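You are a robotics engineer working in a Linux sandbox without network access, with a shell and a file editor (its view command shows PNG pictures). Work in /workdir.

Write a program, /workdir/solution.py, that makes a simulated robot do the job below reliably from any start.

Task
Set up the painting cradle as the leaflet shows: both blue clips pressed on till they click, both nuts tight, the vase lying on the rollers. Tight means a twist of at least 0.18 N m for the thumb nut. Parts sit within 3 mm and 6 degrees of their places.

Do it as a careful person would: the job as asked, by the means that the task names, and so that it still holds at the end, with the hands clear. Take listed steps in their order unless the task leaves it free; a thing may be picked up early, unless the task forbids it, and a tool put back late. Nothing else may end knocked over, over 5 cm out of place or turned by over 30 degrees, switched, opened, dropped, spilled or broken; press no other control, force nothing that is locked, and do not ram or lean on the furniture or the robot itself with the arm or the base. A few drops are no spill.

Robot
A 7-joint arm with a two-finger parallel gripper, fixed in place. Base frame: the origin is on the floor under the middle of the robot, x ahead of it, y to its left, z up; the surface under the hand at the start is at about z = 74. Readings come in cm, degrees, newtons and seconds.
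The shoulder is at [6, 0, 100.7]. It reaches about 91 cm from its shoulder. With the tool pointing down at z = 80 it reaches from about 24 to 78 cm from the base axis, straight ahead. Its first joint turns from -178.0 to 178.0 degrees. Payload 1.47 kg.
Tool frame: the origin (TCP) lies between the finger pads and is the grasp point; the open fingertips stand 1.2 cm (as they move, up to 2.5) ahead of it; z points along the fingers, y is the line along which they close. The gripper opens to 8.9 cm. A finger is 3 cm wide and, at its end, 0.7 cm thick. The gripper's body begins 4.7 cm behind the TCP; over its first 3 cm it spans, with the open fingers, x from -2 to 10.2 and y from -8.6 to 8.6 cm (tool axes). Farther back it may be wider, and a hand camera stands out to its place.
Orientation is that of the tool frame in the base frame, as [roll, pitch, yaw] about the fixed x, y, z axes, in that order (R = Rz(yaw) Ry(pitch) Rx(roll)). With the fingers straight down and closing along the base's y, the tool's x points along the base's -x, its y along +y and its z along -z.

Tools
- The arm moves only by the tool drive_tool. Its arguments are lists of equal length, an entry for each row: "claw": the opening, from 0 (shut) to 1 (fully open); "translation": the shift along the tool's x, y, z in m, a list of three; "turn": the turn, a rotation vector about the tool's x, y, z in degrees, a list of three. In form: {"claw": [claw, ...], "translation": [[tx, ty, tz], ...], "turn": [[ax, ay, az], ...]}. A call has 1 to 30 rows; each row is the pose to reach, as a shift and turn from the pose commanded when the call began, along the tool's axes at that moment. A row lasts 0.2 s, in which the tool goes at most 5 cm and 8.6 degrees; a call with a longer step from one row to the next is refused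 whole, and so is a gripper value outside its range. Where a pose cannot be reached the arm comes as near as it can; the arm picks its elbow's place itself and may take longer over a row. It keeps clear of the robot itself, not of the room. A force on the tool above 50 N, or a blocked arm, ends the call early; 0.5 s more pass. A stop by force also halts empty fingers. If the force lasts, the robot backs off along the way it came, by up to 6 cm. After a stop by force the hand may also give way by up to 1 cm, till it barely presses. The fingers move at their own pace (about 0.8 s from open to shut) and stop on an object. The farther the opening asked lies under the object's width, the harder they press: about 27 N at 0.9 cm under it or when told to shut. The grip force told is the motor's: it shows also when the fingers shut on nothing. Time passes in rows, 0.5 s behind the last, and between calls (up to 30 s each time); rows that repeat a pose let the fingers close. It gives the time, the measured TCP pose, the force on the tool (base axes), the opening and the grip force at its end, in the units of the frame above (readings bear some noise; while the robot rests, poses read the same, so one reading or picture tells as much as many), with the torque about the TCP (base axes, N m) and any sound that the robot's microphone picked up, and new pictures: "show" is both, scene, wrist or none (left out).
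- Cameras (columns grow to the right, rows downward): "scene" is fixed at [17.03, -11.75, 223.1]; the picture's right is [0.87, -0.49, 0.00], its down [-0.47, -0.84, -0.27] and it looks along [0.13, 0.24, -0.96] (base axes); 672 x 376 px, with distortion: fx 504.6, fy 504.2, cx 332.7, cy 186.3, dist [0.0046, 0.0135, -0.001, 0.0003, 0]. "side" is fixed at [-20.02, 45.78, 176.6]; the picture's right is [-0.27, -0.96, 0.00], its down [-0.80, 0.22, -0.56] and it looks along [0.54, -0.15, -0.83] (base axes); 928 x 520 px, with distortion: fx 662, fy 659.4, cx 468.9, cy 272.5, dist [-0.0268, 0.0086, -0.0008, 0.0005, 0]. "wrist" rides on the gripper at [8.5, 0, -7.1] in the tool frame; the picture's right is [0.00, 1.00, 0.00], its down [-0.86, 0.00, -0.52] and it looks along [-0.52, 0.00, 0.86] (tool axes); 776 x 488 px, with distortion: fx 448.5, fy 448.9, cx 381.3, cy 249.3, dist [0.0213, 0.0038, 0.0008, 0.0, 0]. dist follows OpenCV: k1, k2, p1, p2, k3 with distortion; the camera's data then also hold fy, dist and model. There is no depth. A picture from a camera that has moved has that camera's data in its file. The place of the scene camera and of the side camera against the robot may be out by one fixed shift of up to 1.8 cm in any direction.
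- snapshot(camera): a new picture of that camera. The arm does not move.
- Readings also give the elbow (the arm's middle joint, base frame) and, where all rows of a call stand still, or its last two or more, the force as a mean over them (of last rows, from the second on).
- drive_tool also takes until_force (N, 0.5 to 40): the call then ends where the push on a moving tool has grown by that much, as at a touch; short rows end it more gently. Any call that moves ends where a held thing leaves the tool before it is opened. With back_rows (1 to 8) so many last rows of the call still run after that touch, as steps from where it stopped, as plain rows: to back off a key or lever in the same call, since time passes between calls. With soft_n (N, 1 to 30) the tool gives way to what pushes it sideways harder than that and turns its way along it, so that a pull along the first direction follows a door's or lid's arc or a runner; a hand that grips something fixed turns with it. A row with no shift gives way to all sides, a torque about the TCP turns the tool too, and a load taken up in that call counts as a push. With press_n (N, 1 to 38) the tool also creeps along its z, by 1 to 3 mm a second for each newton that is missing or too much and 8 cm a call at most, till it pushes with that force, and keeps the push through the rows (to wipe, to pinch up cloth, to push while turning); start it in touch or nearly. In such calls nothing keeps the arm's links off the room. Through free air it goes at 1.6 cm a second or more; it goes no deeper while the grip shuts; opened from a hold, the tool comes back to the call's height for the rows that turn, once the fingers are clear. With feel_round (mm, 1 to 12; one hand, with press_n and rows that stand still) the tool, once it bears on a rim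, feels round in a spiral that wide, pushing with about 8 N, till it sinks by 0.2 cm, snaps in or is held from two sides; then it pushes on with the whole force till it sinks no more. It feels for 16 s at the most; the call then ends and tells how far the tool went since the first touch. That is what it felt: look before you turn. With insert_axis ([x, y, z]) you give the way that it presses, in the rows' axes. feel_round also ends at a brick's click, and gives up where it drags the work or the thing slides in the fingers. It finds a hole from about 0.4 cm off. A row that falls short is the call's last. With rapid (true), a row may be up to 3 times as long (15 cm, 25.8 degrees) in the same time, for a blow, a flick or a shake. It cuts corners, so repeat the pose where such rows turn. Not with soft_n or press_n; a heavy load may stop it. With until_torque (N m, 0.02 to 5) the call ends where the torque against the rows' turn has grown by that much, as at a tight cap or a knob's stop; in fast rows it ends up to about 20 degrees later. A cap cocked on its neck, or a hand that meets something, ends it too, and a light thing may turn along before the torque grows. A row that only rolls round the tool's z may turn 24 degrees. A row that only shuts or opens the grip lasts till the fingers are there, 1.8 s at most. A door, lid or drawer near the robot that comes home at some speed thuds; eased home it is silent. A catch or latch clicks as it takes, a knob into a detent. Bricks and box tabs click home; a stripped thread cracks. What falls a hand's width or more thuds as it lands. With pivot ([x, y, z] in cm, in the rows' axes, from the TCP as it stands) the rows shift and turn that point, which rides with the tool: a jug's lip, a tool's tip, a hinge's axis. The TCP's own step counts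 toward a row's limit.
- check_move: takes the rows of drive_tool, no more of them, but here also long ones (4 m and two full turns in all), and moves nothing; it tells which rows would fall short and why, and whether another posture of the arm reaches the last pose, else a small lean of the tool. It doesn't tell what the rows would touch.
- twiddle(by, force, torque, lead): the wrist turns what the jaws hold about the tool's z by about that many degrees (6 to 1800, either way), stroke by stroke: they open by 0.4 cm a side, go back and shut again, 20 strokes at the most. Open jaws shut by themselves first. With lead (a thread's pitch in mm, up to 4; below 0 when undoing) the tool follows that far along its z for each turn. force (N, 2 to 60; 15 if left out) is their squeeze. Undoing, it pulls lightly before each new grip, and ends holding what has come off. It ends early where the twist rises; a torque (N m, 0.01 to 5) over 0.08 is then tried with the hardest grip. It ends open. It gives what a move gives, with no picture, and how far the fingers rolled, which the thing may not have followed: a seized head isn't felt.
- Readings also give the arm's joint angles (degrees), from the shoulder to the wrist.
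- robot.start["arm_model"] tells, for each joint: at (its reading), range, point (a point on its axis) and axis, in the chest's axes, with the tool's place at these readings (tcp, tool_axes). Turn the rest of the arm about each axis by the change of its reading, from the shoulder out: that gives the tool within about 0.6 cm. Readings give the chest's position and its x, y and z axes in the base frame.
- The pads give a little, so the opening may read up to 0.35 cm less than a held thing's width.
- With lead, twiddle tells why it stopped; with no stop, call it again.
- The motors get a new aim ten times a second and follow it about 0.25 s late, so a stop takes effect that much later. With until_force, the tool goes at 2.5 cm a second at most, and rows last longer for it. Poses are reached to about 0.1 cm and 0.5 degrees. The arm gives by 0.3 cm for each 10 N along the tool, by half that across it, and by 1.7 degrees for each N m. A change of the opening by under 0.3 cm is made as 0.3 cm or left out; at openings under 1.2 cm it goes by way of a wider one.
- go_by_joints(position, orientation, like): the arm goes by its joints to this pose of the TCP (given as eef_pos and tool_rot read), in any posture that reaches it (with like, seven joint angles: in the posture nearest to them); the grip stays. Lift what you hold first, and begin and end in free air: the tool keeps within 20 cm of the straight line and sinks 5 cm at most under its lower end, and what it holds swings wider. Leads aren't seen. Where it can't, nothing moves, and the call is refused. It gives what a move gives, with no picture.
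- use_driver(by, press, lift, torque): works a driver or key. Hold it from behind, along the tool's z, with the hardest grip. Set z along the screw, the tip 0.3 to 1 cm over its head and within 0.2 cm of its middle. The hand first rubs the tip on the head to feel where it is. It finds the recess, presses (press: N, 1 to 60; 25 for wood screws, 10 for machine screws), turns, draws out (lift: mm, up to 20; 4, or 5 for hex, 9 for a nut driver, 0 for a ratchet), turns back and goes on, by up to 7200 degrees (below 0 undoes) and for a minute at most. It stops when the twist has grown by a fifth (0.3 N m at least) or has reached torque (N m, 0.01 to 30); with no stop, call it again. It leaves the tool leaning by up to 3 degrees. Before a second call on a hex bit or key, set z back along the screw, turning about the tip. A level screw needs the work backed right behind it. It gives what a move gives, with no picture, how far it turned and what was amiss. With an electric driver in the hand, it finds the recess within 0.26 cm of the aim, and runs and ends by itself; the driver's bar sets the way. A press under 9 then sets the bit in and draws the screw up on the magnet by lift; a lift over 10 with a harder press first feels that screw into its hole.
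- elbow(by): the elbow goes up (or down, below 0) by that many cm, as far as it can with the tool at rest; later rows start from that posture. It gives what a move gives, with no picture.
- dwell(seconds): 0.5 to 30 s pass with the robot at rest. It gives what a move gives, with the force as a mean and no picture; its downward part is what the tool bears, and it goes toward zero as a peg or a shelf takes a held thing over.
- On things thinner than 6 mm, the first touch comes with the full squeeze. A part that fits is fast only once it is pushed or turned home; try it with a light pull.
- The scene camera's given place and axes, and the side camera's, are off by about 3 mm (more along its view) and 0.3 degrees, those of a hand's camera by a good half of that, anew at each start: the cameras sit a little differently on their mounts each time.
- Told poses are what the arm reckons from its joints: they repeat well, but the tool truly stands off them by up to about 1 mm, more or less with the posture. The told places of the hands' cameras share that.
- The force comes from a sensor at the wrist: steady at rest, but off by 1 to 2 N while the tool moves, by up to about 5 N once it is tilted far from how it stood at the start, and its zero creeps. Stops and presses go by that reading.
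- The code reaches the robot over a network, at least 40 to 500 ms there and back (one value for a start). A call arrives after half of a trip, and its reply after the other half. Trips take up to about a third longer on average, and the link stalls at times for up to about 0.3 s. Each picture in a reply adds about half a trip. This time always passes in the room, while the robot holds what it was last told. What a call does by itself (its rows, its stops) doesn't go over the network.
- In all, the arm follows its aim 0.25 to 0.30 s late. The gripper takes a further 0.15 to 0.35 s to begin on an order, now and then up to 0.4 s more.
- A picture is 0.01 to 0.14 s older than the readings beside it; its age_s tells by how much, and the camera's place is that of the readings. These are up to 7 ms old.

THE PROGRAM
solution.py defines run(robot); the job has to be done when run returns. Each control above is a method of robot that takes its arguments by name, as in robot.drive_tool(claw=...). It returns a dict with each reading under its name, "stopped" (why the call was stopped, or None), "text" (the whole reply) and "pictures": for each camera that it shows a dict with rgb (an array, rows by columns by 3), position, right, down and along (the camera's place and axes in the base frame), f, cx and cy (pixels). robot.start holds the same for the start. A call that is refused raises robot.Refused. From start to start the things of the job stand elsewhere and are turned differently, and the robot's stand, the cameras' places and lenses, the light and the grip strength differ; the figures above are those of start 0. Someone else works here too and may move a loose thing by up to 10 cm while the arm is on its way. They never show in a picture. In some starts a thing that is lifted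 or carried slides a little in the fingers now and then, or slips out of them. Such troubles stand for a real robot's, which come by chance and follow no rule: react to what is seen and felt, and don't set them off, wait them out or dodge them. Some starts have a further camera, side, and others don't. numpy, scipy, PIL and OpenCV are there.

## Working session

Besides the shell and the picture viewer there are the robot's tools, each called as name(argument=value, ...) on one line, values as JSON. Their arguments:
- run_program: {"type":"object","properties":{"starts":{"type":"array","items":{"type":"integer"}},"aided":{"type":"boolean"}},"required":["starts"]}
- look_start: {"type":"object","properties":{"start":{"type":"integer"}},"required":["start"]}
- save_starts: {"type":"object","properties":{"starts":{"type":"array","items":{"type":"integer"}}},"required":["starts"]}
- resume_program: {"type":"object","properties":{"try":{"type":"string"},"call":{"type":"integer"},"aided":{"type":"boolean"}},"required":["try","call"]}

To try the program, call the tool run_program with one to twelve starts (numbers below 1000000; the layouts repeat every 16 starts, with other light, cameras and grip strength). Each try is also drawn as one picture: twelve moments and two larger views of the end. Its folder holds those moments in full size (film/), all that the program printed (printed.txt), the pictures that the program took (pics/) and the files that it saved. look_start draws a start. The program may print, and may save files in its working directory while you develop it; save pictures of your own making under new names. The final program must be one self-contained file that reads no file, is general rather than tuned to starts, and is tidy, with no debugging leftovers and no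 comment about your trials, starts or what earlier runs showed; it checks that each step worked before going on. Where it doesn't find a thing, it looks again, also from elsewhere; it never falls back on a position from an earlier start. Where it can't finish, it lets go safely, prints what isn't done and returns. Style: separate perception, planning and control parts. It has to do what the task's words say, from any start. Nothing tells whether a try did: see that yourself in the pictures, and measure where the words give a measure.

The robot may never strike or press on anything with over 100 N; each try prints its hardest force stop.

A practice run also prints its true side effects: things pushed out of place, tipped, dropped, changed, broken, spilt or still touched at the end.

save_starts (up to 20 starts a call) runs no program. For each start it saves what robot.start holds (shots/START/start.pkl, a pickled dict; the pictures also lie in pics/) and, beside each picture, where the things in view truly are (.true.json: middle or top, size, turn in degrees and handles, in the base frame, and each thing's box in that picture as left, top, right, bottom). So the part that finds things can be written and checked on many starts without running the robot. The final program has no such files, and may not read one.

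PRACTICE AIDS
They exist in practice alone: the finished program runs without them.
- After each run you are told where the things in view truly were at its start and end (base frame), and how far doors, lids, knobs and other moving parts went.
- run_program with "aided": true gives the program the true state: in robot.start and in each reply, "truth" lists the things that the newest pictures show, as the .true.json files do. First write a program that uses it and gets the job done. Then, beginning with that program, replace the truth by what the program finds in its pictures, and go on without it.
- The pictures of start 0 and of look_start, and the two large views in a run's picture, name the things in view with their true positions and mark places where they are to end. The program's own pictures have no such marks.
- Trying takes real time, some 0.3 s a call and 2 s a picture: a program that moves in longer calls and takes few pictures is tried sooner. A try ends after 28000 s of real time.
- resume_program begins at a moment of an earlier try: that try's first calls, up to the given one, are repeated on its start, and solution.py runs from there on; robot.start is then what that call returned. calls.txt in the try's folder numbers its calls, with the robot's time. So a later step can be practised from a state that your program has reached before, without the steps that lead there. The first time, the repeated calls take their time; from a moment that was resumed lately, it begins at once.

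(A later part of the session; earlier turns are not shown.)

```bash
cd /workdir; cat src/45*.py src/50*.py
```

```text
# ======================================================================
# Perception: a part that lies in any pose
# ======================================================================

VOXEL, FACINGS, HIGHEST_FOOT = 0.4, 16, 9.2
LEAST_FALLEN_SCORE = 0.55


def orientations(kind):
    """Turns that cover the ways a part can lie, finely enough for its size."""
    half = np.ptp(kind.tipped_edges.start, axis=0) / 2
    lever = norm(half)

    def steps(radius, last):
        return np.arange(0, last + 1, 90 / np.ceil(max(1.7 * radius, 3)))

    if kind.axis is not None:
        tilts = [(pitch, 0) for pitch in steps(lever, 90 if kind in (ROLLER, PILLAR) else 180)]
    elif kind is REST:
        tilts = itertools.product(steps(0.7 * lever, 35), (0, 30, -30, 60, -60, 90))
    else:
        tilts = [(pitch, roll) for pitch in steps(0.85 * lever, 90)
                 for roll in steps(norm(half[1:]) * np.cos(np.radians(pitch)), 359 * (pitch < 89))]
    return [frame(yaw=yaw, pitch=pitch, roll=roll) for pitch, roll in tilts for yaw in steps(1.15 * lever, 359)]


def edge_evidence(view, colour):
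    """For each way that an edge may face: how well each pixel suits the outline of a thing of this colour."""
    smooth = cv2.GaussianBlur(view.rgb, (0, 0), 1.0)
    dx, dy = cv2.Sobel(smooth, -1, 1, 0, scale=0.3), cv2.Sobel(smooth, -1, 0, 1, scale=0.3)
    grid = np.stack(np.meshgrid(*map(np.arange, view.size)), axis=-1)
    for angle in np.arange(FACINGS) * 2 * np.pi / FACINGS:
        x, y = np.cos(angle), np.sin(angle)
        slope = excess(norm(dx * x + dy * y, axis=2) - 1.2 * norm(dy * x - dx * y, axis=2), 0)
        inside, outside = (sample(view.likeness(colour), grid + side * np.array([x, y])) for side in (-3, 3))
        merit = slope / (slope + 5 + 0.05 * smooth.mean(axis=2)) * inside * (1 - 0.6 * outside)
        merit = cv2.GaussianBlur(np.minimum(merit / 0.25, 1).astype(np.float32), (0, 0), 1.2)
        yield sum(cv2.dilate(merit, disc(radius)) for radius in (3, 6, 9)) / 3


def outline_votes(kind, views, world, centre, radius):
    """For each way that a part may be turned, the place near a centre where the views suit it best."""
    edges = kind.tipped_edges
    lengths = norm(edges.end - edges.start, axis=1)
    marks = np.interp(np.arange(0.2, lengths.sum(), 0.45), np.r_[0, np.cumsum(lengths)], np.arange(len(lengths) + 1))
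    which, share = marks.astype(int), marks[:, None] % 1
    points = edges.start[which] * (1 - share) + edges.end[which] * share - kind.middle
    along, left, right = unit(edges.end - edges.start)[which], edges.left[which], edges.right[which]
    convex = dot(np.cross(left, right), along) > 0
    skin = (kind.skin - kind.middle)[np.linspace(0, len(kind.skin) - 1, 30).astype(int)]

    size = norm(kind.corners - kind.middle, axis=1).max() + VOXEL
    across = np.arange(-radius - size, radius + size, VOXEL)
    heights = np.arange(-VOXEL, HIGHEST_FOOT + 2 * size + VOXEL, VOXEL)
    voxels = np.stack(np.meshgrid(heights, across, across, indexing="ij")[::-1], axis=-1).reshape(-1, len(across), 3)
    voxels += [*centre[:2], world.table.z]
    strides = len(across) ** np.arange(3)
    taken = (world.screens().near(centre, radius + size + 8).distance(voxels).ravel() < -0.3) * np.int16(250)
    votes = []
    for view in views:
        pixels = view.project(voxels)
        shown = view.frames(pixels) & (sample(view.open_area(NOTHING), pixels) > 0.5)
        votes.append([np.where(shown, 100 * sample(evidence, pixels), 30).astype(np.uint8).ravel()
                      for evidence in edge_evidence(view, kind.colour)])

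    voxels, count = voxels.reshape(-1, 3), int(HIGHEST_FOOT / VOXEL) * strides[2]
    outside = (norm(voxels[:count, :2] - centre[:2], axis=1) > radius) * np.int16(20000)
    for turn in orientations(kind):
        first = int(round(1 - apply(turn, kind.corners - kind.middle)[:, 2].min() / VOXEL)) * strides[2]
        total, offsets = -outside, first + np.round(apply(turn, points) / VOXEL).astype(int) @ strides
        for view, facings in zip(views, votes):
            to_camera = view.pose[:3, :3].T @ turn[:3, :3]
            eye = (view.eye - centre) @ turn[:3, :3] - points
            rim = np.flatnonzero(convex & ((dot(left, eye) > 0) != (dot(right, eye) > 0)))
            rim = rim[np.linspace(0, len(rim) - 1, 20).astype(int)]
            normals = np.cross(along[rim], eye[rim]) * np.sign(dot(left, eye))[rim, None] @ to_camera.T
            for offset, facing in zip(offsets[rim], np.round(heading(normals.T) * FACINGS / 360).astype(int)):
                votes_here = facings[facing % FACINGS][max(offset, 0):][:count]
                total[:len(votes_here)] += votes_here
        for offset in first + np.round(apply(turn, skin) / VOXEL).astype(int) @ strides:
            taken_here = taken[max(offset, 0):][:count]
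            total[:len(taken_here)] -= taken_here
        best = total.argmax()
        yield Part(kind, frame(*voxels[first + best]) @ turn @ frame(*-kind.middle), total[best] / (2000 * len(views)))


def levelled(part, views, blockers):
    """The part set exactly into the stance that it nearly has, if it has one."""
    for stance in part.kind.stances:
        if part.tilt_from(stance) < 4:
            ups = equivalents(part.kind, stance)[:, 2, :3] @ part.pose[:3, :3].T
            turn = np.degrees(np.cross(ups[ups[:, 2].argmax()], UP))
            pose = frame(*part.middle) @ nudge([0, 0, 0, *turn]) @ shifted(part.pose, *-part.middle)
            level = refit(Part(part.kind, pose), views, blockers, 0.3, ANY_HEIGHT)
            return level if level.score > part.score - 0.06 else part
    return part


def neck_right_way(vase, views, blockers):
    """The vase or its mirror image about the painted band, whichever the glass's outline bears out."""
    mirrored = Part(VASE, vase.pose @ frame(z=4.55, roll=180), vase.score, vase.shown)
    return max(vase, mirrored, key=lambda part: refit(Part(GLASS, part.pose), views, blockers, 0.2, [0.03] * 6).score)


def find_fallen(kind, views, world, centre, radius=10.0):
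    """A part of this kind that lies near a centre, in whatever pose; or None."""
    votes = sorted(outline_votes(kind, views, world, centre, radius), key=lambda part: -part.score)
    tries = [next(part for part in votes if part.pose[2, 2] > 0.999)]
    for part in votes[:300]:
        if len(tries) < 14 and all(part.miss(other) > 0.8 or part.pose[2, :3] @ other.pose[2, :3] < 0 for other in tries):
            tries.append(part)
    blockers, ground = world.screens(), world.obstacles()
    fits = [refit(tries[0], views, blockers, 0.7, ANY_HEIGHT)]
    fits += [refit(refit(part, views, blockers, 0.7, FREE), views, blockers, 0.3, FREE) for part in tries]
    if kind is VASE:
        fits = [neck_right_way(part, views, blockers) for part in fits]
    good = [part for part in fits if part.score > LEAST_FALLEN_SCORE
            and ground.distance(apply(part.pose, kind.skin)).min() < 0.5
            and blockers.distance(part.middle) > 0 and part.corners[:, 2].min() > world.table.z - 0.5]
    if not good:
        return None
    best = max(good, key=lambda part: part.score + 0.15 * np.log(part.shown) + 0.05 * (part.pose[2, 2] > 0.99))
    return levelled(best, views, blockers)


def colour_spots(kind, views, world):
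    """Spots on the table where the views show a kind's colour; first those that nothing known explains."""
    cells, plan = colour_map(kind.colour, 1.5, views, world.table, world.solids(world.parts(world.of(LEAFLET))))
    known = world.solids() + BOARD.at(world.base.pose)
    twins = sum((part.solids for part in world.parts() if part.kind is kind), NOTHING)
    merit = cv2.GaussianBlur(plan * np.where(known.distance(cells) < 1, 0.4, 1), (0, 0), 0.9 / CELL)
    merit *= world.table.holds(cells) & (twins.distance(cells) > 2)
    while merit.max() > 0.08:
        spot = cells[np.unravel_index(merit.argmax(), merit.shape)]
        merit[norm(cells - spot, axis=2) < 10] = 0
        yield spot


# ======================================================================
# Planning: reach, grasps, routes
# ======================================================================

def excess(value, limit):
    return np.maximum(value - limit, 0.0)


def posture(poses):
    """How the arm takes tool poses with its elbow up.

    Returns the strain, which is infinite out of reach, and the places of wrist and elbow.
    """
    x, z = poses[..., :3, 0], poses[..., :3, 2]
    neck = poses[..., :3, 3] - WRIST_BACK * z - SHOULDER
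    offset = ahead = unit(np.cross(z, np.cross(UP, neck)))
    side = np.cross(z, ahead)
    for _ in range(3):
        wrist = neck - WRIST_ASIDE * offset
        reach, out = norm(wrist, axis=-1), unit(wrist * [1, 1, 0])
        bend = np.arccos(np.clip((FOREARM ** 2 + reach ** 2 - UPPER_ARM ** 2) / (2 * FOREARM * reach), -1, 1))
        slope = (np.arcsin(wrist[..., 2] / reach) - bend)[..., None]
        fifth = out * np.cos(slope - FOREARM_KINK) + UP * np.sin(slope - FOREARM_KINK)
        along, across = dot(fifth, ahead), dot(fifth, side)
        swing = np.arctan(across * along / (along ** 2 + 0.05))[..., None]
        offset = ahead * np.cos(swing) + side * np.sin(swing)
    roll = np.degrees(np.arccos(np.clip(dot(x, offset), -1, 1)))
    twist = np.abs(across) / np.sqrt(along ** 2 + 0.03)
    strain = 0.25 * excess(reach, 60) + 0.15 * excess(24, reach) + 0.002 * roll + 0.02 * excess(roll, 120) + twist ** 2
    within = (reach < 63.8) & (reach > 16) & (roll < 155) & (twist < 1.4)
    elbow = wrist - FOREARM * (out * np.cos(slope) + UP * np.sin(slope))
    return np.where(within, strain, np.inf), wrist + SHOULDER, elbow + SHOULDER


def hand_room(poses, opening, solids):
    """The least room that fingers and hand have at each pose, beyond what they need."""
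    balls = hand_balls(opening)
    need = balls[:, 3] + np.where(balls[:, 3] < 0.7, 0.08, 0.6)
    return (solids.distance(apply(poses, balls[:, :3])) - need).min(axis=-1)


def arm_strain(poses, world):
    """The strain of each pose; infinite also where the forearm would meet something."""
    strain, wrist, elbow = posture(poses)
    links = np.stack([wrist + share * (elbow - wrist) for share in (0, 0.2, 0.4, 0.6)], axis=-2)
    solids = sum((thing.solids for thing in world.of(LEAFLET)), world.table.solids)
    if links[..., 2].min(initial=np.inf) < world.table.z + 23:
        solids += world.solids(without=world.of(LEAFLET)).grown(3.5)
    return np.where(solids.distance(links).min(axis=-1) > 6.5, strain, np.inf)


def lean(pose):
    """How far the tool leans from straight down."""
    return np.degrees(np.arccos(np.clip(-pose[..., 2, 2], -1, 1)))


TILTS = (0, 5, 10, 15, 20, 25, 30, 35, 40, 45, 50, 55)
DIPS = (2.2, 1.15, 0.7, 0.45, 0.3)      # how far the fingers' lowest corner goes under the held point
BACK_OFF, CLEAR_LIFT, HOVER = 7.0, 2.5, 1.5
TRAVEL_HEIGHT, CARRY_STEP = 14.0, 1.6


def grasps(part, hold):
    """Poses of the tool in the part's frame, with what each costs, the cheapest first."""
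    line = part.pose[:3, hold.across]
    if abs(line[2]) > 0.2:
        return np.zeros((0, 4, 4)), np.zeros(0)
    spot = inv(part.pose) @ frame(*apply(part.pose, hold.point), heading(line) - 90) @ HAND_DOWN
    found = {}
    for tilt, sign, flip, dip in itertools.product(TILTS, (1, -1), (0, 180), DIPS):
        sin, cos = np.sin(np.radians(tilt)), np.cos(np.radians(tilt))
        corner = 0.0 if dip > 1.5 else min(tilt / 25, 1.0)      # how much the pad's corner has to do
        bite = 1.5 if dip > 1.5 else (dip - 1.5 * (1 - corner) * sin) / (cos + corner * sin)
        if bite > 0.28:
            tool = spot @ frame(pitch=sign * tilt) @ frame(sign * corner * (1.5 - bite), yaw=flip)
            blind = dot(tool[:3, 0], np.subtract(hold.point, part.kind.middle) * [1, 1, 0]) < -1
            cost = hold.cost + 0.012 * tilt + 0.7 * (1.5 - bite) + 0.3 * blind
            found[sign * tilt, flip, dip] = cost, tool @ frame(z=bite - fingertip(hold.width))
    costs, tools = map(np.array, zip(*sorted(found.values(), key=lambda grasp: grasp[0])))
    palm = hand_balls(hold.width)[hand_balls(hold.width)[:, 3] > 1.0]
    free = (part.kind.solids.distance(apply(tools, palm[:, :3])) > palm[:, 3] + 0.2).all(axis=1)
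    return tools[free], costs[free]


def end_costs(poses, most_lean, width, extras, rise, world):
    """What it costs to take or leave a part at each tool pose, and the best opening for it."""
    costs, chosen = np.where(lean(poses) <= most_lean, 0.0, np.inf), np.zeros(poses.shape[:-2])
    for way in (poses, poses @ frame(z=-BACK_OFF), shifted(poses, z=rise)):
        left = np.isfinite(costs)
        costs[left] = np.maximum(costs[left], arm_strain(way[left], world))
    left = np.isfinite(costs)
    if left.any():
        solids = world.obstacles().near(poses[left][0, :3, 3], 38)
        lifted = np.full(costs.shape, -1.0)
        lifted[left] = hand_room(poses[left], width, solids)
        left = lifted > 0
        costs[~left], poses = np.inf, poses[left]
    if left.any():
        lifted = np.min([hand_room(shifted(poses, z=z), width, solids) for z in (rise / 2, rise)], axis=0)
        openings, crowding = np.minimum(width + np.array(extras), FULL_OPENING), []
        for rank, opening in enumerate(openings):
            ways = [poses @ frame(z=fingertip(width) - fingertip(opening) - z) for z in (0, 2.5, 5, BACK_OFF)]
            room = np.min([lifted] + [hand_room(way, opening, solids) for way in ways], axis=0)
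            crowding.append(np.where(room > 0, 0.3 * rank + 0.5 * excess(1.0, room), np.inf))
        costs[left] += np.min(crowding, axis=0)
        chosen[left] = openings[np.argmin(crowding, axis=0)]
    return costs, chosen


@dataclass
class Transfer:
    """How to bring a part from where it lies to a goal."""
    cost: float
    part: Part
    source: np.ndarray      # the part's pose, among its equivalents
    goal: np.ndarray
    grasp: np.ndarray       # the tool in the part's frame
    width: float
    opening: float
    release: float
    step: Step = None       # None where the part is only moved about on the table
    towed: list = ()        # the things that slide along with it; it is not lifted then


def plan_transfer(part, goal, world, step=None, most_cost=np.inf):
    """The best grasp that suits both the part's place and its goal, or None."""
    sources, goals = equivalents(part.kind, part.pose), equivalents(part.kind, goal)
    rise, most_lean = (step.travel + HOVER, step.most_lean) if step else (CLEAR_LIFT, 75.0)
    world, best = world.changed(gone=[part]), None
    for hold in part.kind.holds:
        if step and hold.across != 1:
            continue
        all_tools, all_costs = grasps(part, hold)
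        for first in range(0, len(all_tools), 16):
            if all_costs[first] > most_cost:
                break
            tools, costs = all_tools[first:first + 16, None], all_costs[first:first + 16]
            starts, ends = sources @ tools, goals @ tools
            take, opening = end_costs(starts, 75.0, hold.width, (2.6, 1.4, 0.8), CLEAR_LIFT, world)
            take += 3 * np.abs(starts[..., 2, 1])
            usable = (costs + take.min(axis=1) < most_cost)[:, None]
            leave, release = end_costs(ends, np.where(usable, most_lean, -1), hold.width, (1.4, 0.6), rise, world)
            facing = dot(ends[..., :3, 0], unit((ends[..., :3, 3] - world.base.middle) * [1, 1, 0]))
            leave += 3 * np.abs(ends[..., 2, 1]) + (0.012 * lean(ends) + 0.2 * (1 - facing)) * bool(step)
            costs = costs + take.min(axis=1) + leave.min(axis=1)
            if costs.min() < most_cost:
                g, most_cost = costs.argmin(), costs.min()
                i, j = take[g].argmin(), leave[g].argmin()
                best = Transfer(most_cost, part, sources[i], goals[j], tools[g, 0], hold.width,
                                opening[g, i], release[g, j], step)
    return best


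def upright(kind, spot, yaw):
    """The pose of a part that stands on a spot the way it is laid out."""
    return frame(*spot, yaw) @ frame(z=ROLLER_RADIUS * (kind is ROLLER))


def free_places(world, part, count=3):
    """Poses for a part on bare spots of the table in easy reach, the best first."""
    xs, ys = (np.arange(-half, half, 2.0) for half in world.table.half)
    spots = apply(world.table.pose, box(xs, ys, [0.0]))
    radius = norm(spots[:, :2] - SHOULDER[:2], axis=1)
    size = np.abs(part.kind.corners[:, :2]).max()
    room = world.solids().distance(spots + 0.5 * UP) - size
    tall = sum((thing.solids for thing in world.of(LEAFLET) + world.of(VASE)), NOTHING).distance(spots + 9 * UP)
    costs = 0.5 * norm(spots - part.middle, axis=1) + 8 * excess(6, room) + 4 * excess(14, tall) + 3 * excess(radius, 62)
    costs[~world.table.holds(spots, size + 5) | (radius < 32) | (room < 1.5)] = np.inf
    for _ in range(count):
        if np.isfinite(costs.min()):
            spot = spots[costs.argmin()]
            costs[norm(spots - spot, axis=1) < 8] = np.inf
            for turn in (0,) if part.kind.axis == 2 else (0, 45, -45, 90):
                yield upright(part.kind, spot, heading(spot - SHOULDER) + turn)


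def plan_setting_down(transfer, pose, world):
    """Turns a transfer whose part is held at this pose into one to a bare spot."""
    part = Part(transfer.part.kind, pose)
    for place in free_places(world, part, 6):
        goals = equivalents(part.kind, place)
        ends = goals @ transfer.grasp
        costs, releases = end_costs(ends, 75.0, transfer.width, (1.4, 0.6), CLEAR_LIFT, world)
        best = np.argmin(costs + 3 * np.abs(ends[:, 2, 1]))
        if np.isfinite(costs[best]):
            return replace(transfer, goal=goals[best], release=releases[best], step=None)
    raise Trouble(f"no bare spot for the {part.kind.name}")


def plan_tow(cheek, step, world):
    """Slides the cheeks' holder a little, by one cheek, to where the hand gets at them all."""
    group = [thing for thing in world.of(CHEEK_TRAY) + world.of(CHEEK) if gap(thing.pose, cheek.pose) < 7]
    others = world.changed(gone=group).solids()
    for length, angle in itertools.product((2.5, 4.0), range(0, 360, 30)):
        shift = frame(yaw=angle)[:3, 0] * length
        moved = [Part(thing.kind, shifted(thing.pose, *shift)) for thing in group]
        skin = np.vstack([apply(thing.pose, thing.kind.skin) for thing in moved])
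        after = world.changed(group, moved)
        if (others.distance(skin).min() > 0.5 and world.table.holds(skin, 1.0).all()
                and all(plan_transfer(thing, world.base.pose @ step.place, after, step) for thing in after.of(CHEEK))):
            empty = world.changed(gone=[thing for thing in group if thing is not cheek])
            transfer = plan_transfer(cheek, world.base.pose @ step.place, world, step)
            if np.isfinite(arm_strain(shifted(transfer.source @ transfer.grasp, *shift), empty)):
                return replace(transfer, goal=shifted(transfer.source, *shift), step=None, release=transfer.opening,
                               towed=[thing for thing in group if thing is not cheek])
    return None


def plan_step(step, world):
    """The next transfer towards a step: of its part to its place, or one that prepares for that."""
    goal, parts = world.base.pose @ step.place, world.of(step.kind)
    direct = [transfer for part in parts if (transfer := plan_transfer(part, goal, world, step))]
    if direct:
        best = min(direct, key=lambda transfer: transfer.cost)
        stuck = step.kind is CHEEK and len(direct) < len(parts)
        return stuck and plan_tow(best.part, step, world) or best
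    for part in parts:
        for place in free_places(world, part):
            staged = Part(part.kind, place)
            if plan_transfer(staged, goal, world.changed([part], [staged]), step):
                if transfer := plan_transfer(part, place, world):
                    return transfer
    for part, other in itertools.product(parts, world.things):
        near = min(gap(other.pose, part.pose), gap(other.pose, goal)) < 22
        if near and other is not part and plan_transfer(part, goal, world.changed(gone=[other]), step):
            for place in free_places(world, other):
                if min(gap(place, part.pose), gap(place, goal)) > 15 and (transfer := plan_transfer(other, place, world)):
                    return transfer
    raise Trouble(f"the hand does not get at the {step.kind.name}")


def polar(pose):
    """A tool pose as bearing, radius, height, its lean (two numbers) and its roll."""
    arm = pose[:3, 3] - SHOULDER
    local = inv(frame(yaw=heading(arm)) @ HAND_DOWN) @ pose
    tilt = unit(np.cross(UP, local[:3, 2])) * lean(pose)
    roll = heading((inv(nudge([0, 0, 0, *tilt])) @ local)[:3, 0])
    return np.array([heading(arm), norm(arm[:2]), pose[2, 3], tilt[0], tilt[1], roll])


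def from_polar(bearing, radius, z, tilt_x=0.0, tilt_y=0.0, roll=0.0):
    place = frame(*SHOULDER[:2], z, bearing) @ frame(radius)
    return place @ HAND_DOWN @ nudge([0, 0, 0, tilt_x, tilt_y, 0]) @ frame(yaw=roll)


def sweep(start, end, step=3.0):
    """Poses between two polar ones, each a row apart."""
    change = end - start
    length = norm([np.radians(change[0]) * max(start[1], end[1]), change[1], change[2]])
    turn = abs(change[0] - change[5]) + norm(change[3:5]) + 0.3 * abs(change[5])
    count = int(np.ceil(max(length / step, turn / 7.5, 1e-6)))
    return [from_polar(*(start + change * k / count)) for k in range(1, count + 1)]


class Passage:
    """What the tool, with its load, has to keep clear of between two poses.

    load is the held part in the tool's frame, and roll tells roughly how far the wrist is wound up.
    """

    def __init__(self, start, end, opening, world, load, roll):
        self.ends, self.opening, self.world = np.array([start, end]), opening, world
        self.first, self.last = polar(start), polar(end)
        self.first[5] = roll + wrap(self.first[5] - roll)
        self.solids = world.obstacles()
        self.skin = apply(load.pose, load.kind.skin) if load else np.zeros((1, 3))
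        self.spare = np.minimum(self.room(self.ends) - 0.3, 0.1)

    def room(self, poses):
        return np.minimum(hand_room(poses, self.opening, self.solids),
                          self.solids.distance(apply(poses, self.skin)).min(axis=-1))

    def lack(self, poses):
        """How much more room each pose should have; less is asked for near the ends."""
        away = norm(poses[:, None, :2, 3] - self.ends[:, :2, 3], axis=2)
        return np.minimum((self.spare + 0.15 * away).min(axis=1), 1.8) - self.room(poses)


def high_route(passage):
    """Up, across and down."""
    first, last, world, ends = passage.first, passage.last, passage.world, passage.ends
    cramped = not np.isfinite(arm_strain(ends[0], world))

    @lru_cache(maxsize=None)
    def leg(a, b):
        poses = np.array(sweep(np.array(a), np.array(b)))
        reached = np.isfinite(arm_strain(poses, world))
        if not reached[reached.argmax() if cramped else 0:].all() and not (cramped and a == tuple(first)):
            return None
        return list(poses) if (passage.lack(poses) <= 0).all() else None

    def over(end, height, radius, square):
        """The via above one end, with the leg between the two."""
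        for aside in (0, 3, -3, 7, -7):
            via = (end[0] + aside, np.clip(end[1], 30, radius), max(end[2], height), end[3] * (not square), *end[4:])
            if way := leg(tuple(end), via) if end is first else leg(via, tuple(end)):
                return via, way
        return None

    lowest = min(apply(ends, np.r_[passage.skin, [[0, 0, 2.5]]])[..., 2].min(axis=1) - ends[:, 2, 3])
    floor = world.table.z - lowest + TRAVEL_HEIGHT
    choices = itertools.product(floor + np.arange(0, 44, 3), (99, 66, 58, 50, 42), (False, True))
    for choice in sorted(choices, key=lambda c: c[0] - 0.25 * min(c[1], 70) + 2 * c[2]):
        if (up := over(first, *choice)) and (down := over(last, *choice)) and (across := leg(up[0], down[0])):
            return up[1] + up[1][-1:] + across + across[-1:] + down[1]
    raise Trouble("no free way for the arm")


def low_route(passage):
    """A way for a load that stays just above what it passes, over bare table where it can; or None."""
    world, (start, end) = passage.world, passage.ends
    line = np.array([start] + sweep(passage.first, passage.last, CARRY_STEP))
    share = np.linspace(0, 1, len(line))[:, None]
    aside = np.cross(UP, end[:3, 3] - start[:3, 3]) * np.sin(np.pi * share)
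    best, least = None, np.inf
    for bulge in (0, 0.12, -0.12, 0.25, -0.25, 0.4, -0.4):
        poses = line.copy()
        poses[:, :3, 3] += bulge * aside
        poses[1:-1, 2, 3] += world.table.z + CLEAR_LIFT - apply(poses[1:-1], passage.skin)[..., 2].min(axis=1)
        tight = np.arange(len(poses))
        while len(tight := tight[(passage.lack(poses[tight]) > 0) & (poses[tight, 2, 3] < world.table.z + 45)]):
            poses[tight, 2, 3] += 0.7
        apart = excess(np.abs(share - share.T) * (len(poses) - 1), 1)
        poses[:, 2, 3] = (poses[:, 2, 3] - CARRY_STEP * apart).max(axis=1)
        load = apply(poses, passage.skin)
        ground = load.mean(axis=1) * [1, 1, 0] + UP * (world.table.z + 0.5)
        risk = load[..., 2].min(axis=1) - world.table.z + 20 * ~world.table.holds(ground, 6)
        risk += 3 * excess(3, BOARD.at(world.base.pose).distance(ground))
        cost = (risk[1:] + 2) @ (norm(np.diff(poses[:, :3, 3], axis=0), axis=1) + 0.1)
        if cost < least and np.isfinite(arm_strain(poses, world)).all() and (passage.lack(poses) <= 0).all():
            best, least = poses, cost
    if best is None:
        return None
    return [pose for a, b in itertools.pairwise([start, *best, end]) for pose in straight(a, b, 2.4, 8.0)]


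def plan_route(start, end, opening, world, load=None, roll=0.0):
    passage = Passage(start, end, opening, world, load, roll)
    return load and low_route(passage) or high_route(passage)


def plan_look(target, distance, world, mount, roll=0.0, slant=0.0, side=0.0, without=()):
    """A free tool pose whose camera sees the target from a distance.

    It comes as near as it can to the wanted roll of the hand, the slant of the view, and
    the side that the camera looks from, counted from the robot's side.
    """
    bearing, poses, costs = heading(target - SHOULDER), [], []
    for far, turn, tip, around in itertools.product((1, 1.25, 1.5), (0, 30, -30, 60, -60), (0, 15, -15, 30, 45),
                                                    (0, 40, -40, 80, -80)):
        aim = frame(*target, bearing + side + around) @ frame(pitch=-slant - tip) @ frame(yaw=-side - around)
        poses.append(aim @ frame(z=far * distance, yaw=-90 - roll - turn, roll=180) @ inv(mount))
        costs.append(4 * (far - 1) + 0.015 * abs(turn) + 0.03 * abs(tip) + 0.005 * abs(around))
    poses = np.array(poses)
    costs += arm_strain(poses, world) + np.where(hand_room(poses, FULL_OPENING, world.obstacles()) > 3, 0, np.inf)
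    blockers = world.solids(without)
    for index in np.argsort(costs)[:np.isfinite(costs).sum()]:
        if not blockers.hide((poses[index] @ mount)[:3, 3], np.array([target])).any():
            return poses[index]
    raise Trouble("no place to look from")
```

```bash
cd /workdir; cat src/60*.py src/70*.py; cat dev_log.py; cat tmp/ev.sh tmp/lg.sh
```

```text
# ======================================================================
# Control: the arm and its camera
# ======================================================================

SQUEEZE = 0.9


class Slipped(Trouble):
    """The held part has left the fingers."""


class Arm:
    """Moves the tool through poses in the base frame and keeps the newest readings."""

    def __init__(self, robot):
        self.robot, self.opening = robot, FULL_OPENING
        self.grip = None        # the width of what the fingers hold
        self.read(robot.start)

    def read(self, reply, aim=None):
        """Takes in a reply. Rows count from the commanded pose, which the readings scatter about."""
        roll, pitch, yaw = reply["tool_rot"]
        self.pose = frame(*reply["eef_pos"], yaw, pitch, roll)
        self.force, self.width = np.array(reply["contact_force"]), reply["gripper_width"]
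        self.joints, self.elbow = reply["joint angles"], np.array(reply["elbow"])
        self.stopped, self.text = reply["stopped"], reply["text"]
        on_aim = aim is not None and not self.stopped and self.is_at(aim, 0.2)
        self.aim = aim @ nudge(0.3 * difference(aim, self.pose)) if on_aim else self.pose

    def is_at(self, pose, tolerance):
        miss = difference(self.pose, pose)
        return norm(miss[:3]) < tolerance and norm(miss[3:]) < 4 * tolerance

    def drive(self, poses, **options):
        rows = np.array([difference(self.aim, pose) for pose in poses])
        reply = self.robot.drive_tool(claw=[float(np.clip(self.opening / FULL_OPENING, 0, 1))] * len(rows),
                                      translation=(rows[:, :3] / 100).tolist(), turn=rows[:, 3:].tolist(), **options)
        self.read(reply, None if "press_n" in options else poses[-1])
        if self.grip and (self.width < self.grip - 0.55 or "left the tool" in (self.stopped or "")):
            self.grip = None
            raise Slipped("the part has left the fingers")

    def follow(self, poses):
        """Goes through free air; anything that stops it is trouble."""
        for chunk in np.array_split(np.array(poses + poses[-1:]), len(poses) // 26 + 1):
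            self.drive(chunk)
            if not self.stopped and not self.is_at(chunk[-1], 0.25):
                self.drive(straight(self.aim, chunk[-1]))
            if self.stopped or not self.is_at(chunk[-1], 1.0):
                raise Trouble(f"the arm did not get there ({self.stopped or 'out of reach'})")

    def move(self, pose, step=3.0):
        self.follow(straight(self.aim, pose, step))

    def probe(self, pose, force, step=0.3):
        """Goes towards a pose till it meets a force; tells whether it did."""
        step = max(step, norm(pose[:3, 3] - self.aim[:3, 3]) / 28)
        self.drive(straight(self.aim, pose, step), until_force=force)
        return bool(self.stopped)

    def feel_in(self, force, width):
        """Presses straight down and feels round, width millimetres wide, for the way in."""
        self.drive([self.aim] * 3, press_n=force, feel_round=width, insert_axis=(-UP @ self.aim[:3, :3]).tolist())

    def open(self, opening):
        self.opening, self.grip = min(opening, FULL_OPENING), None
        self.drive([self.aim])

    def close_on(self, width):
        self.open(width - SQUEEZE)
        if abs(self.width - width) > 0.45:
            raise Trouble("the fingers did not close on the part")
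        self.grip = width

    def raise_elbow(self):
        if self.elbow[2] < posture(self.pose)[2][2] - 4:
            self.read(self.robot.elbow(by=30), self.aim)

    def twiddle(self, by, **options):
        """Turns what is between the fingers; tells how far they rolled."""
        reply = self.robot.twiddle(by=by, **options)
        self.read(reply)
        self.opening, self.grip = self.width, None
        return abs(reply["fingers rolled"])


class Camera:
    """The hand's camera, with what has been learnt of its light and its mount."""

    def __init__(self, arm):
        self.arm, self.light, self.error = arm, Light(), np.zeros(6)
        self.mount = inv(arm.pose) @ View(arm.robot.start["pictures"]["wrist"], self.light).told

    def picture(self):
        return self.arm.robot.snapshot(camera="wrist")["pictures"]["wrist"]

    def view(self, picture=None, hidden=NOTHING):
        blind = (finger_solids(round(self.arm.width, 1)) + hidden).grown(0.15).at(self.arm.pose)
        return View(picture or self.picture(), self.light, self.error, blind)

    def tool(self, view):
        """Where the tool stood when the view was taken."""
        return view.told @ inv(self.mount)


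# ======================================================================
# The job
# ======================================================================

OVERVIEW = (38.0, 125.0, 0.0, 45.0, 0.0)
TABLE_SPOTS = [(-42, -10), (-42, 12), (-20, 12), (-20, -12), (0, -12), (20, -12), (20, 12), (42, 12), (42, -10)]
STOCK = [(CHEEK_TRAY, 1), (CHEEK, 2), (ROLLER_TRAY, 1), (ROLLER, 2), (REST, 1), (CUP, 1), (PAN, 1), (CLIP, 2),
         (VASE, 1), (NUT, 2), (PILLAR, 2)]
SQUARED = (0.3, 0.3, 1e-4, 1e-4, 1e-4, 1e-4)
IN_HAND = (0.6, 0.03, 0.3, 0.3, 8.0, 0.5)
TRIES = 8


class Job:
    def __init__(self, robot):
        self.arm = Arm(robot)
        self.camera = Camera(self.arm)
        self.steps = leaflet_steps()
        self.world = None
        self.held = None        # the part between the fingers, in the tool's frame
        self.transfer = None    # what is being done with it
        self.lost = None        # where a part that is missing was last known to be

    # ---- getting about

    def go(self, pose):
        arm = self.arm
        opening = arm.grip or max(arm.width, arm.opening)
        arm.follow(plan_route(arm.aim, pose, opening, self.world, self.held, arm.joints[6]))
        arm.raise_elbow()

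    def look_at(self, target, distance, **wishes):
        if not self.held:
            self.arm.opening = FULL_OPENING
        self.go(plan_look(target, distance, self.world, self.camera.mount, **wishes))
        return self.camera.view(hidden=self.held.solids if self.held else NOTHING)

    # ---- finding things

    def overview(self):
        """Finds the table, the leaflet and the base from high above, near the robot."""
        arm, camera = self.arm, self.camera
        arm.move(shifted(arm.pose, z=max(118 - arm.pose[2, 3], 0.1)))
        start = polar(arm.aim)
        start[5] = arm.joints[6] + wrap(start[5] - arm.joints[6])
        arm.follow(sweep(start, np.r_[start[0], OVERVIEW]))
        arm.raise_elbow()
        picture = camera.picture()
        camera.light = measure_light(picture)
        views = [camera.view(picture)]
        for aside in (0, -30, 30, 0):
            middle = find_table(views, TABLE_HEIGHT).pose[:3, 3]
            arm.follow(sweep(polar(arm.aim), np.r_[heading(middle - SHOULDER) + aside, OVERVIEW]))
            views.append(camera.view())
        self.world = world = World(find_table(views, TABLE_HEIGHT))
        world.things += find(LEAFLET, 1, views, world)
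        world.base, = find(BASE, 1, views, world)
        return views

    def scan(self, distance, **wishes):
        return [self.look_at(apply(self.world.table.pose, [x, y, 0]), distance, without=self.world.parts(), **wishes)
                for x, y in TABLE_SPOTS]

    def survey(self):
        views = self.overview()
        world, camera = self.world, self.camera
        round_base = [self.look_at(apply(world.base.pose, [0, 0, BASE_TOP]), 30, roll=roll, slant=slant,
                                   side=180 - roll, without=world.parts())
                      for roll, slant in ((120, 25), (45, 25), (-45, 25), (-120, 25), (0, 0))]
        camera.error, world.base = calibrate(world.base, round_base, world.solids(without=[world.base]))
        for view in views:
            view.pose = view.told @ nudge(camera.error)
        views += self.scan(44)
        world.table = find_table(views, world.base.pose[2, 3])
        world.things = [refit(leaflet, views + round_base, NOTHING) for leaflet in world.things]
        if take_stock(world, views, STOCK):
            take_stock(world, views + self.scan(36, slant=25), STOCK)

    def search(self, kind):
        """Looks for the parts of a kind: round the spot where one went missing, then all over the table."""
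        world = self.world
        wanted = [(each, count - sum(step.kind is each for step in world.done)) for each, count in STOCK]
        if len(world.of(kind)) >= dict(wanted)[kind] and self.lost is None:
            return
        views = []
        if self.lost is not None:
            spot, self.lost = np.r_[self.lost[:2], world.table.z], None
            views = [self.look_at(spot, 36, slant=20, side=side, without=world.parts()) for side in (60, -60)]
            if kind not in take_stock(world, views, wanted):
                return
        if kind in take_stock(world, views + self.scan(36, slant=20), wanted) and not world.of(kind):
            raise Trouble(f"the {kind.name} is nowhere to be seen")

    # ---- taking a part

    def sight(self, part, slack):
        """Where a fresh picture shows a part that should rest near a pose."""
        others = self.world.solids(without=[self.transfer.part] + self.world.of(ROLLER_TRAY))
        return refit(part, [self.camera.view()], others, slack, level_spread(part))

    def take(self, transfer):
        arm, world, part, kind = self.arm, self.world, transfer.part, transfer.part.kind
        arm.opening = transfer.opening
        self.go(transfer.source @ transfer.grasp @ frame(z=-BACK_OFF))
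        hover = arm.aim
        try:
            seen = self.sight(Part(kind, transfer.source), 0.6)
            if seen.score < LEAST_SCORE:
                raise Trouble(f"the {kind.name} is not where it was")
            grasp = seen.pose @ transfer.grasp
            arm.move(grasp @ frame(z=-BACK_OFF + 1))
            if arm.probe(grasp, 8):
                raise Trouble(f"the fingers met something on the way to the {kind.name}")
            if kind is not VASE:
                again = self.sight(seen, 0.4)
                if again.score < 0.35 * seen.score or norm(again.middle - seen.middle) > 0.4:
                    raise Trouble(f"the {kind.name} has moved")
            arm.close_on(transfer.width)
        except Trouble:
            world.things.remove(part)
            self.lost = part.middle
            arm.open(transfer.opening)
            arm.move(hover, 1.5)
            raise
        world.things.remove(part)
        view = self.camera.view()
        tool = self.camera.tool(view)
        gripped = Part(kind, tool @ inv(transfer.grasp))
        gripped = Part(kind, shifted(gripped.pose, z=seen.middle[2] - gripped.middle[2]))
        if kind is not VASE:
            gripped = refit(gripped, [view], world.solids(without=world.of(ROLLER_TRAY)), 0.3, SQUARED)
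        self.held = Part(kind, inv(tool) @ gripped.pose)
        self.sighting = self.sight_held(view)

    def sight_held(self, view):
        """The held part's pose in the tool's frame, from one view alone."""
        tool, kind = self.camera.tool(view), self.held.kind
        part = refit(Part(kind, tool @ self.held.pose), [view], NOTHING, 0.4, IN_HAND, tool @ frame(z=1.0))
        return Part(kind, inv(tool) @ part.pose, part.score)

    # ---- putting it down

    def let_go(self):
        arm = self.arm
        arm.open(self.transfer.release)
        self.held = None
        arm.move(arm.aim @ frame(z=-BACK_OFF), 1.5)

    def tow(self, transfer):
        arm, world = self.arm, self.world
        shift = transfer.goal[:3, 3] - transfer.source[:3, 3]
        arm.probe(shifted(arm.aim, *shift), 12)
        shift = (arm.pose @ self.held.pose - transfer.source)[:2, 3]
        world.things = world.changed(transfer.towed, [Part(thing.kind, shifted(thing.pose, *shift), thing.score)
                                                      for thing in transfer.towed + [transfer.part]]).things
        self.let_go()

    def set_down(self, transfer):
        arm = self.arm
        tool = transfer.goal @ inv(self.held.pose)
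        self.go(shifted(tool, z=CLEAR_LIFT))
        arm.probe(shifted(tool, z=-0.6), 5, 0.2)
        self.world.things.append(Part(self.held.kind, transfer.goal, transfer.part.score))
        self.let_go()

    def put(self, transfer):
        arm, world, step, kind = self.arm, self.world, transfer.step, transfer.part.kind
        place = inv(world.base.pose) @ transfer.goal
        self.go(shifted(transfer.goal @ inv(self.held.pose), z=step.travel + HOVER))
        for attempt in range(3):
            view = self.camera.view()
            self.sight_held(view)
            blockers = world.solids(without=[world.base]) + self.held.solids.at(arm.pose).grown(0.1)
            world.base = refit(world.base, [view], blockers, 0.5)
            seat = world.base.pose @ place @ inv(self.held.pose)
            arm.move(shifted(seat, z=step.travel + 0.5))
            if self.insert(step, seat):
                break
            arm.move(shifted(seat, z=step.travel + HOVER), 1.0)
        else:
            raise Trouble(f"the {kind.name} does not go into its place")
        if kind is CLIP:
            self.click(seat)
        elif kind is NUT:
            self.tighten(seat)
        world.done.append(step)
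        self.let_go()
        self.check(step)

    def insert(self, step, seat):
        """Lowers the held part into its guides; tells whether it went as deep as it should."""
        arm = self.arm
        allowed = {NUT: 0.8, CLIP: 0.3, VASE: 0.6}.get(step.kind, 0.25)
        arm.probe(shifted(seat, z=-0.6), 8 if step.kind is not VASE else 4)
        if arm.pose[2, 3] - seat[2, 3] > allowed and step.kind is not VASE:
            arm.feel_in(18 if step.kind not in (NUT, CLIP) else 9, 3)
        return arm.pose[2, 3] - seat[2, 3] <= allowed

    def click(self, seat):
        self.arm.probe(shifted(seat, z=-1.2), 35, 0.1)
        if "snap" not in self.arm.text:
            print("the clip did not click")

    def tighten(self, seat):
        arm, rolled = self.arm, 0.0
        for _ in range(6):
            rolled += arm.twiddle(1080, lead=1.0, torque=0.3 if rolled < 2900 else 0.22)
            if arm.stopped:
                return
        print("the nut did not come tight")

    def check(self, step):
        world = self.world
        meant = world.fitted(step)
        seen = refit(meant, [self.camera.view()], world.solids(without=[step]), 0.5, level_spread(meant))

    # ---- the steps

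    def carry_out(self, transfer):
        self.transfer = transfer
        self.take(transfer)
        if transfer.towed:
            return self.tow(transfer)
        self.arm.move(shifted(self.arm.aim, z=CLEAR_LIFT), 0.8)
        if transfer.step:
            self.put(transfer)
        else:
            self.set_down(transfer)

    def recover(self):
        """Gets the hand empty after a trouble."""
        arm = self.arm
        if self.held and arm.grip:
            self.transfer = plan_setting_down(self.transfer, arm.pose @ self.held.pose, self.world)
            self.set_down(self.transfer)
        elif self.held:
            self.lost, self.held = (arm.pose @ self.held.pose)[:3, 3], None
            arm.open(self.transfer.release)
            arm.move(shifted(arm.aim, z=5))

    def do(self, step):
        """Works at a step, and at whatever it needs first, till its part is in place."""
        for _ in range(TRIES):
            try:
                self.recover()
                self.search(step.kind)
                self.carry_out(plan_step(step, self.world))
            except Trouble as trouble:
                print(f"{step.kind.name}: {trouble}")
            if step in self.world.done:
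                return
        raise Trouble(f"the {step.kind.name} could not be fitted")


def level_spread(part):
    """How a part that rests on a level may shift and turn in a fit."""
    upright_round = part.kind.axis == 2 and abs(part.pose[2, 2]) > 0.9
    return ON_LEVEL[:5] + (0.01 if upright_round else ON_LEVEL[5],)


def run(robot):
    job = Job(robot)
    job.survey()
    for step in job.steps:
        job.do(step)
    job.arm.move(shifted(job.arm.aim, z=10))


# ---- development only ----
import pickle, time as _time, traceback
np.set_printoptions(precision=2,suppress=True,linewidth=200)
_log=open('log.txt','w',buffering=1); _print=print
def print(*a,**k): _print('!!',*a,file=_log); NOTES.append(R.n)
NOTES=[]
def log(*a): _print(*a,file=_log)
TRUE={'vase':'half painted vase'}
class Logged:
    def __init__(s, robot):
        s._r=robot; s.start=robot.start; s.Refused=robot.Refused; s.n=0; s.meta=[]; s.last=robot.start; s.truth=robot.start.get('truth') or []; s.label=''; s.seen=[]
    def __getattr__(s,name):
        f=getattr(s._r,name)
        def call(**kw):
            s.n+=1
            try: r=f(**kw)
            except Exception as e:
                log(f'  #{s.n} {name} REFUSED {e}'); raise
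            if 'eef_pos' in r:
                s.last=r
                keys=('time_s','eef_pos','tool_rot','contact_force','ft_torque','gripper_width','gripper_force','joint angles','elbow','chest')
                extra=' | '.join(l for l in r['text'].split('\n') if l and not l.startswith(keys+('joints allow','mean force')))
                o={k:(np.round(v,2).tolist() if not isinstance(v,str) else v) for k,v in kw.items() if k not in('claw','translation','turn','like','position','orientation')}
                log(f"  #{s.n} {name[:5]} {len(kw.get('claw',[]))} {o or ''} t{r['time_s']:.0f} p{r['eef_pos']} r{r['tool_rot']} F{r['contact_force']} w{r['gripper_width']} g{r['gripper_force']} J{[round(j) for j in r['joint angles']]} {extra}".replace(', ',','))
            elif name!='snapshot': log(f'  #{s.n} {name}',{k:v for k,v in r.items() if k not in('pictures','truth')})
            if r.get('pictures'):
                s.truth=r.get('truth') or []
                held=J.held if J else None; mine=None
                if held and s.truth:
                    est=Part(held.kind,J.arm.pose@held.pose); ts=[t for t in s.truth if t['name']==TRUE.get(held.kind.name,held.kind.name)]
                    if ts:
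                        mine=min(ts,key=lambda t:norm(est.middle-t['centre'])); e=(mine['centre']-est.middle)@J.arm.pose[:3,:3]
                        log(f"    @{s.n} INHAND {held.kind.name} off{e} tilt{mine['tilt']} {'SLID' if norm(e)>.25 else ''}")
                for t in s.truth:
                    if t is not mine and not any(n==t['name'] and norm(np.subtract(c,t['centre']))<.6 for n,c in s.seen):
                        if QUIET[0] is False or sum(n==t['name'] for n,c in s.seen)>=(2 if t['name'].split()[-1] in('cheek','roller','clip','pillar','nut') else 1):
                            b=apply(inv(J.world.base.pose),t['centre']) if J and J.world and J.world.base else np.full(3,99.)
                            if abs(b[0])>15 or abs(b[1])>8.5: log(f"    @{s.n} NEWPLACE {t['name']} {t['centre']} yaw{t['yaw']} tilt{t['tilt']}")
                        s.seen.append((t['name'],t['centre']))
                s.meta.append(dict(n=s.n,label=s.label,pos=s.last['eef_pos'],rot=s.last['tool_rot'],width=s.last['gripper_width'],truth=r.get('truth'),held=held and (held.kind.name,held.pose),
                    world=J and J.world and J.world.base and (J.world.table.pose,J.world.table.half,J.world.base.pose,[(p.kind.name,p.pose,p.score) for p in J.world.things],[J.steps.index(x) for x in J.world.done])))
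                pickle.dump(s.meta,open('meta.pkl','wb'))
            return r
        return call
R=None; J=None
def versus(part):
    ts=[t for t in R.truth if t['name']==TRUE.get(part.kind.name,part.kind.name)]
    if not ts: return ''
    t=min(ts,key=lambda t:norm(part.middle-t['centre'])); yaw=wrap(2*(heading(part.pose[:3,0])-t['yaw']+90*(part.kind in(CHEEK,CLIP))))/2
    return f"err{part.middle-t['centre']} {yaw*(part.kind.axis!=2):.1f} tilt{t['tilt']}"
_refit=refit; QUIET=[True]
def refit(part,views,blockers,*a,**k):
    r=_refit(part,views,blockers,*a,**k)
    if not QUIET[0]:
        d=np.r_[r.middle-part.middle,Rotation.from_matrix(r.pose[:3,:3]@part.pose[:3,:3].T).as_rotvec(degrees=True)]
        log(f'    @{R.n} {traceback.extract_stack()[-2].name} {part.kind.name} s{r.score:.2f} d{d} {versus(r)}')
    return r
_find=find
def find(kind,*a,**k):
    q=QUIET[0]; QUIET[0]=True; r=_find(kind,*a,**k); QUIET[0]=q
    log(f'    @{R.n} find {kind.name}',[(p.middle.round(1).tolist(),round(float(p.score),2)) for p in r]); return r
def _wrap(name):
    f=getattr(Job,name)
    def g(s,*a,**k):
        global J; J=s
        if name!='search' and name!='recover': log(f'> {name} @{R.n}',*[x.kind.name if hasattr(x,'kind') else x.name if isinstance(x,Kind) else f'{x.part.kind.name} cost{x.cost:.1f} lean{lean(x.source@x.grasp):.0f}/{lean(x.goal@x.grasp):.0f} open{x.opening:.1f}/{x.release:.1f}' if isinstance(x,Transfer) else '' for x in a])
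        if name=='take': QUIET[0]=False; pickle.dump((s.camera.light.cast,s.camera.light.level,s.camera.error,s.camera.mount),open('cam.pkl','wb'))
        try: r=f(s,*a,**k)
        except Trouble as e: log(f'! {name} @{R.n} {type(e).__name__}: {e}'); raise
        if name in('insert','click','tighten'): log(f'    @{R.n} {name} SHORT {(s.arm.pose-a[-1])[:3,3]} {r}')
        return r
    setattr(Job,name,g)
for _n in ('survey','take','put','set_down','tow','search','recover','insert','tighten','click'):
    if hasattr(Job,_n): _wrap(_n)
_run=run
def run(robot):
    global R; R=Logged(robot); t=_time.process_time()
    try: _run(R)
    except Exception: log(traceback.format_exc()); _print(traceback.format_exc().splitlines()[-1][-100:])
    _print('notes',NOTES); log('cpu',_time.process_time()-t)
#!/bin/bash
# ev.sh RUNPREFIX [max lines]: notable events
for d in /workdir/runs/$1*; do echo "== $(basename $d)"; grep -E '^!!|SLID|NEWPLACE|heard: [^s]|REFUSED|Error|SHORT.*False' $d/log.txt | sed -e 's/.* p\[.*heard/heard/' -e 's/^ *//' -e 's/; the commanded pose.*//' | cut -c1-110 | uniq | head -${2:-12} | paste -sd'|' ; done
#!/bin/bash
# lg.sh RUN [from-call] [lines] [width]: compact log
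d=$(ls -d /workdir/runs/$1* | tail -1)
awk -v f="${2:-0}" 'match($0,/[#@][0-9]+/){n=substr($0,RSTART+1,RLENGTH-1)+0} n>=f' $d/log.txt | sed -e 's/the force on the tool changed by as much as was asked.*got/FORCE/' -e 's/ J\[[^]]*\]//' -e "s/'until_force'/uf/" -e 's/ drive / d/' | cut -c1-${4:-200} | head -${3:-60}
```

```bash
cd /workdir; ls runs | tail -14 | paste -sd' '; tmp/ev.sh 019 14; grep -h -B3 -A1 "click SHORT" runs/019*/log.txt | sed -e 's/the force on the tool changed by as much as was asked.*got/FORCE/' -e 's/ J\[[^]]*\]//' | grep -E "uf|until|SHORT" | cut -c1-190 | head -40
```

```text
018_start0 018_start1 018_start2 018_start3 019_start1 019_start2 019_start3 019_start4 019_start5 019_start6 020_start0 020_start12 020_start4 020_start7
== 019_start1
@89 NEWPLACE rubber roller [18.7, 40.7, 75.4] yaw128.0 tilt8|!! rubber roller: the rubber roller has moved|!! the clip did not click|@247 NEWPLACE thumb nut [66.6, 13.2, 74.9] yaw87.0 tilt0|@288 INHAND vase off[-0.36  0.03  0.61] tilt88 SLID
== 019_start2
@81 INHAND slotted cheek off[ 1.5  -1.45  1.65] tilt50 SLID|!! slotted cheek: the part has left the fingers|!! SLIP at [48.01 14.3  75.22] from [59.69 55.98 74.84] to [49.25 14.34 75.04]
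== 019_start3
@57 NEWPLACE cheek holder [33.2, 79.4, 75.0] yaw-45.0 tilt0|@67 NEWPLACE slotted cheek [27.1, 81.5, 78.0] yaw-45.0 tilt0|@67 NEWPLACE slotted cheek [31.6, 77.3, 78.0] yaw-45.0 tilt0|@67 NEWPLACE cheek holder [29.4, 79.4, 75.0] yaw-45.0 tilt0|@76 INHAND slotted cheek off[0.21 0.06 0.13] tilt0 SLID|!! the clip did not click|@207 INHAND hand rest off[-0.09  0.05  0.43] tilt3 SLID|!! brush cup: the part has left the fingers|!! SLIP at [32.45 22.5  76.85] from [47.28 20.58 74.05] to [20.25 48.97 75.05]|@265 NEWPLACE brush cup [31.9, 23.4, 76.4] yaw144.0 tilt0
== 019_start4
@50 insert SHORT [0.1  0.32 0.99] False|@56 insert SHORT [0.14 0.27 1.  ] False|@62 insert SHORT [0.12 0.27 1.  ] False|!! drip pan: the drip pan does not go into its place|@71 NEWPLACE drip pan [49.5, -40.6, 74.9] yaw137.0 tilt0|@83 insert SHORT [0.12 0.33 1.01] False|@89 insert SHORT [0.26 0.31 1.01] False|@95 insert SHORT [0.46 0.06 0.99] False|!! drip pan: the drip pan does not go into its place|@116 insert SHORT [0.41 0.02 0.99] False|@122 insert SHORT [ 0.37 -0.03  0.99] False|@128 insert SHORT [0.1  0.28 0.98] False|!! drip pan: the drip pan does not go into its place|@140 NEWPLACE drip pan [52.0, -45.5, 74.9] yaw137.0 tilt0
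== 019_start5
!! vase: the arm did not get there (stopped in row 26: the arm was blocked (hand on something outside)|!! vase: the arm did not get there (stopped in row 9: the arm was blocked (hand on something outside)
== 019_start6
heard: thud|@49 NEWPLACE hand rest [18.0, 35.9, 74.6] yaw-65.0 tilt0|@49 NEWPLACE brush cup [28.5, 27.6, 76.4] yaw100.0 tilt0|@49 NEWPLACE half painted vase [43.5, -6.4, 2.5] yaw-17.0 tilt90|@54 NEWPLACE half painted vase [40.0, -5.3, 2.5] yaw163.0 tilt90|@65 INHAND slotted cheek off[-0.03 -0.07  0.37] tilt4 SLID|@152 NEWPLACE keeper clip [-6.1, 62.2, 74.9] yaw-169.0 tilt0|!! keeper clip: the part has left the fingers|!! SLIP at [15.65 56.66 77.28] from [-6.03 62.17 74.13] to [31.32 45.49 79.93]|@163 NEWPLACE keeper clip [12.1, 58.2, 76.3] yaw164.0 tilt0|!! keeper clip: the keeper clip is nowhere to be seen
    @142 insert SHORT [-0.03 -0.    0.12] True
  #143 drive 14 {'until_force': 35} t312 p[38.69,38.05,83.37] r[179.6,0.1,45.1] F[-8.6,-9.0,22.4] w1.92 g24.9 heard: snap
    @143 click SHORT [ 0.    0.04 -0.05] None
  #161 drive 18 {'until_force': 35} t352 p[49.71,27.71,84.12] r[179.8,-25.5,44.7] F[-6.8,-4.3,23.2] w1.92 g25.5 
    @161 click SHORT [0.21 0.07 0.21] None
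    @142 insert SHORT [-0.    0.01  0.1 ] True
  #143 drive 13 {'until_force': 35} t286 p[35.2,36.07,83.27] r[-179.7,0.0,42.7] F[-9.1,-9.2,27.9] w1.92 g27.6 heard: snap
    @143 click SHORT [ 0.03 -0.01 -0.07] None
  #162 drive 19 {'until_force': 35} t323 p[24.98,47.2,83.83] r[179.9,-0.4,43.3] F[-2.1,-6.0,28.5] w1.92 g28.0 
    @162 click SHORT [0.11 0.24 0.52] None
    @129 insert SHORT [-0.07  0.03  0.54] True
  #130 drive 18 {'until_force': 35} t266 p[42.28,34.43,83.46] r[-179.8,-0.2,45.0] F[-6.2,-4.2,22.3] w1.91 g27.7 heard: snap
    @130 click SHORT [0.08 0.07 0.02] None
    @147 insert SHORT [0.04 0.05 0.15] True
  #148 drive 14 {'until_force': 35} t303 p[52.84,23.82,83.37] r[-179.9,-0.1,44.6] F[-5.8,-1.7,20.3] w1.91 g28.0 heard: snap
    @148 click SHORT [0.06 0.1  0.01] None
    @132 insert SHORT [0.09 0.02 0.09] True
  #133 drive 13 {'until_force': 35} t304 p[40.46,33.64,83.51] r[179.8,-5.4,37.3] F[-4.8,-7.0,21.9] w1.92 g28.1 heard: snap
    @133 click SHORT [ 0.08  0.02 -0.06] None
```

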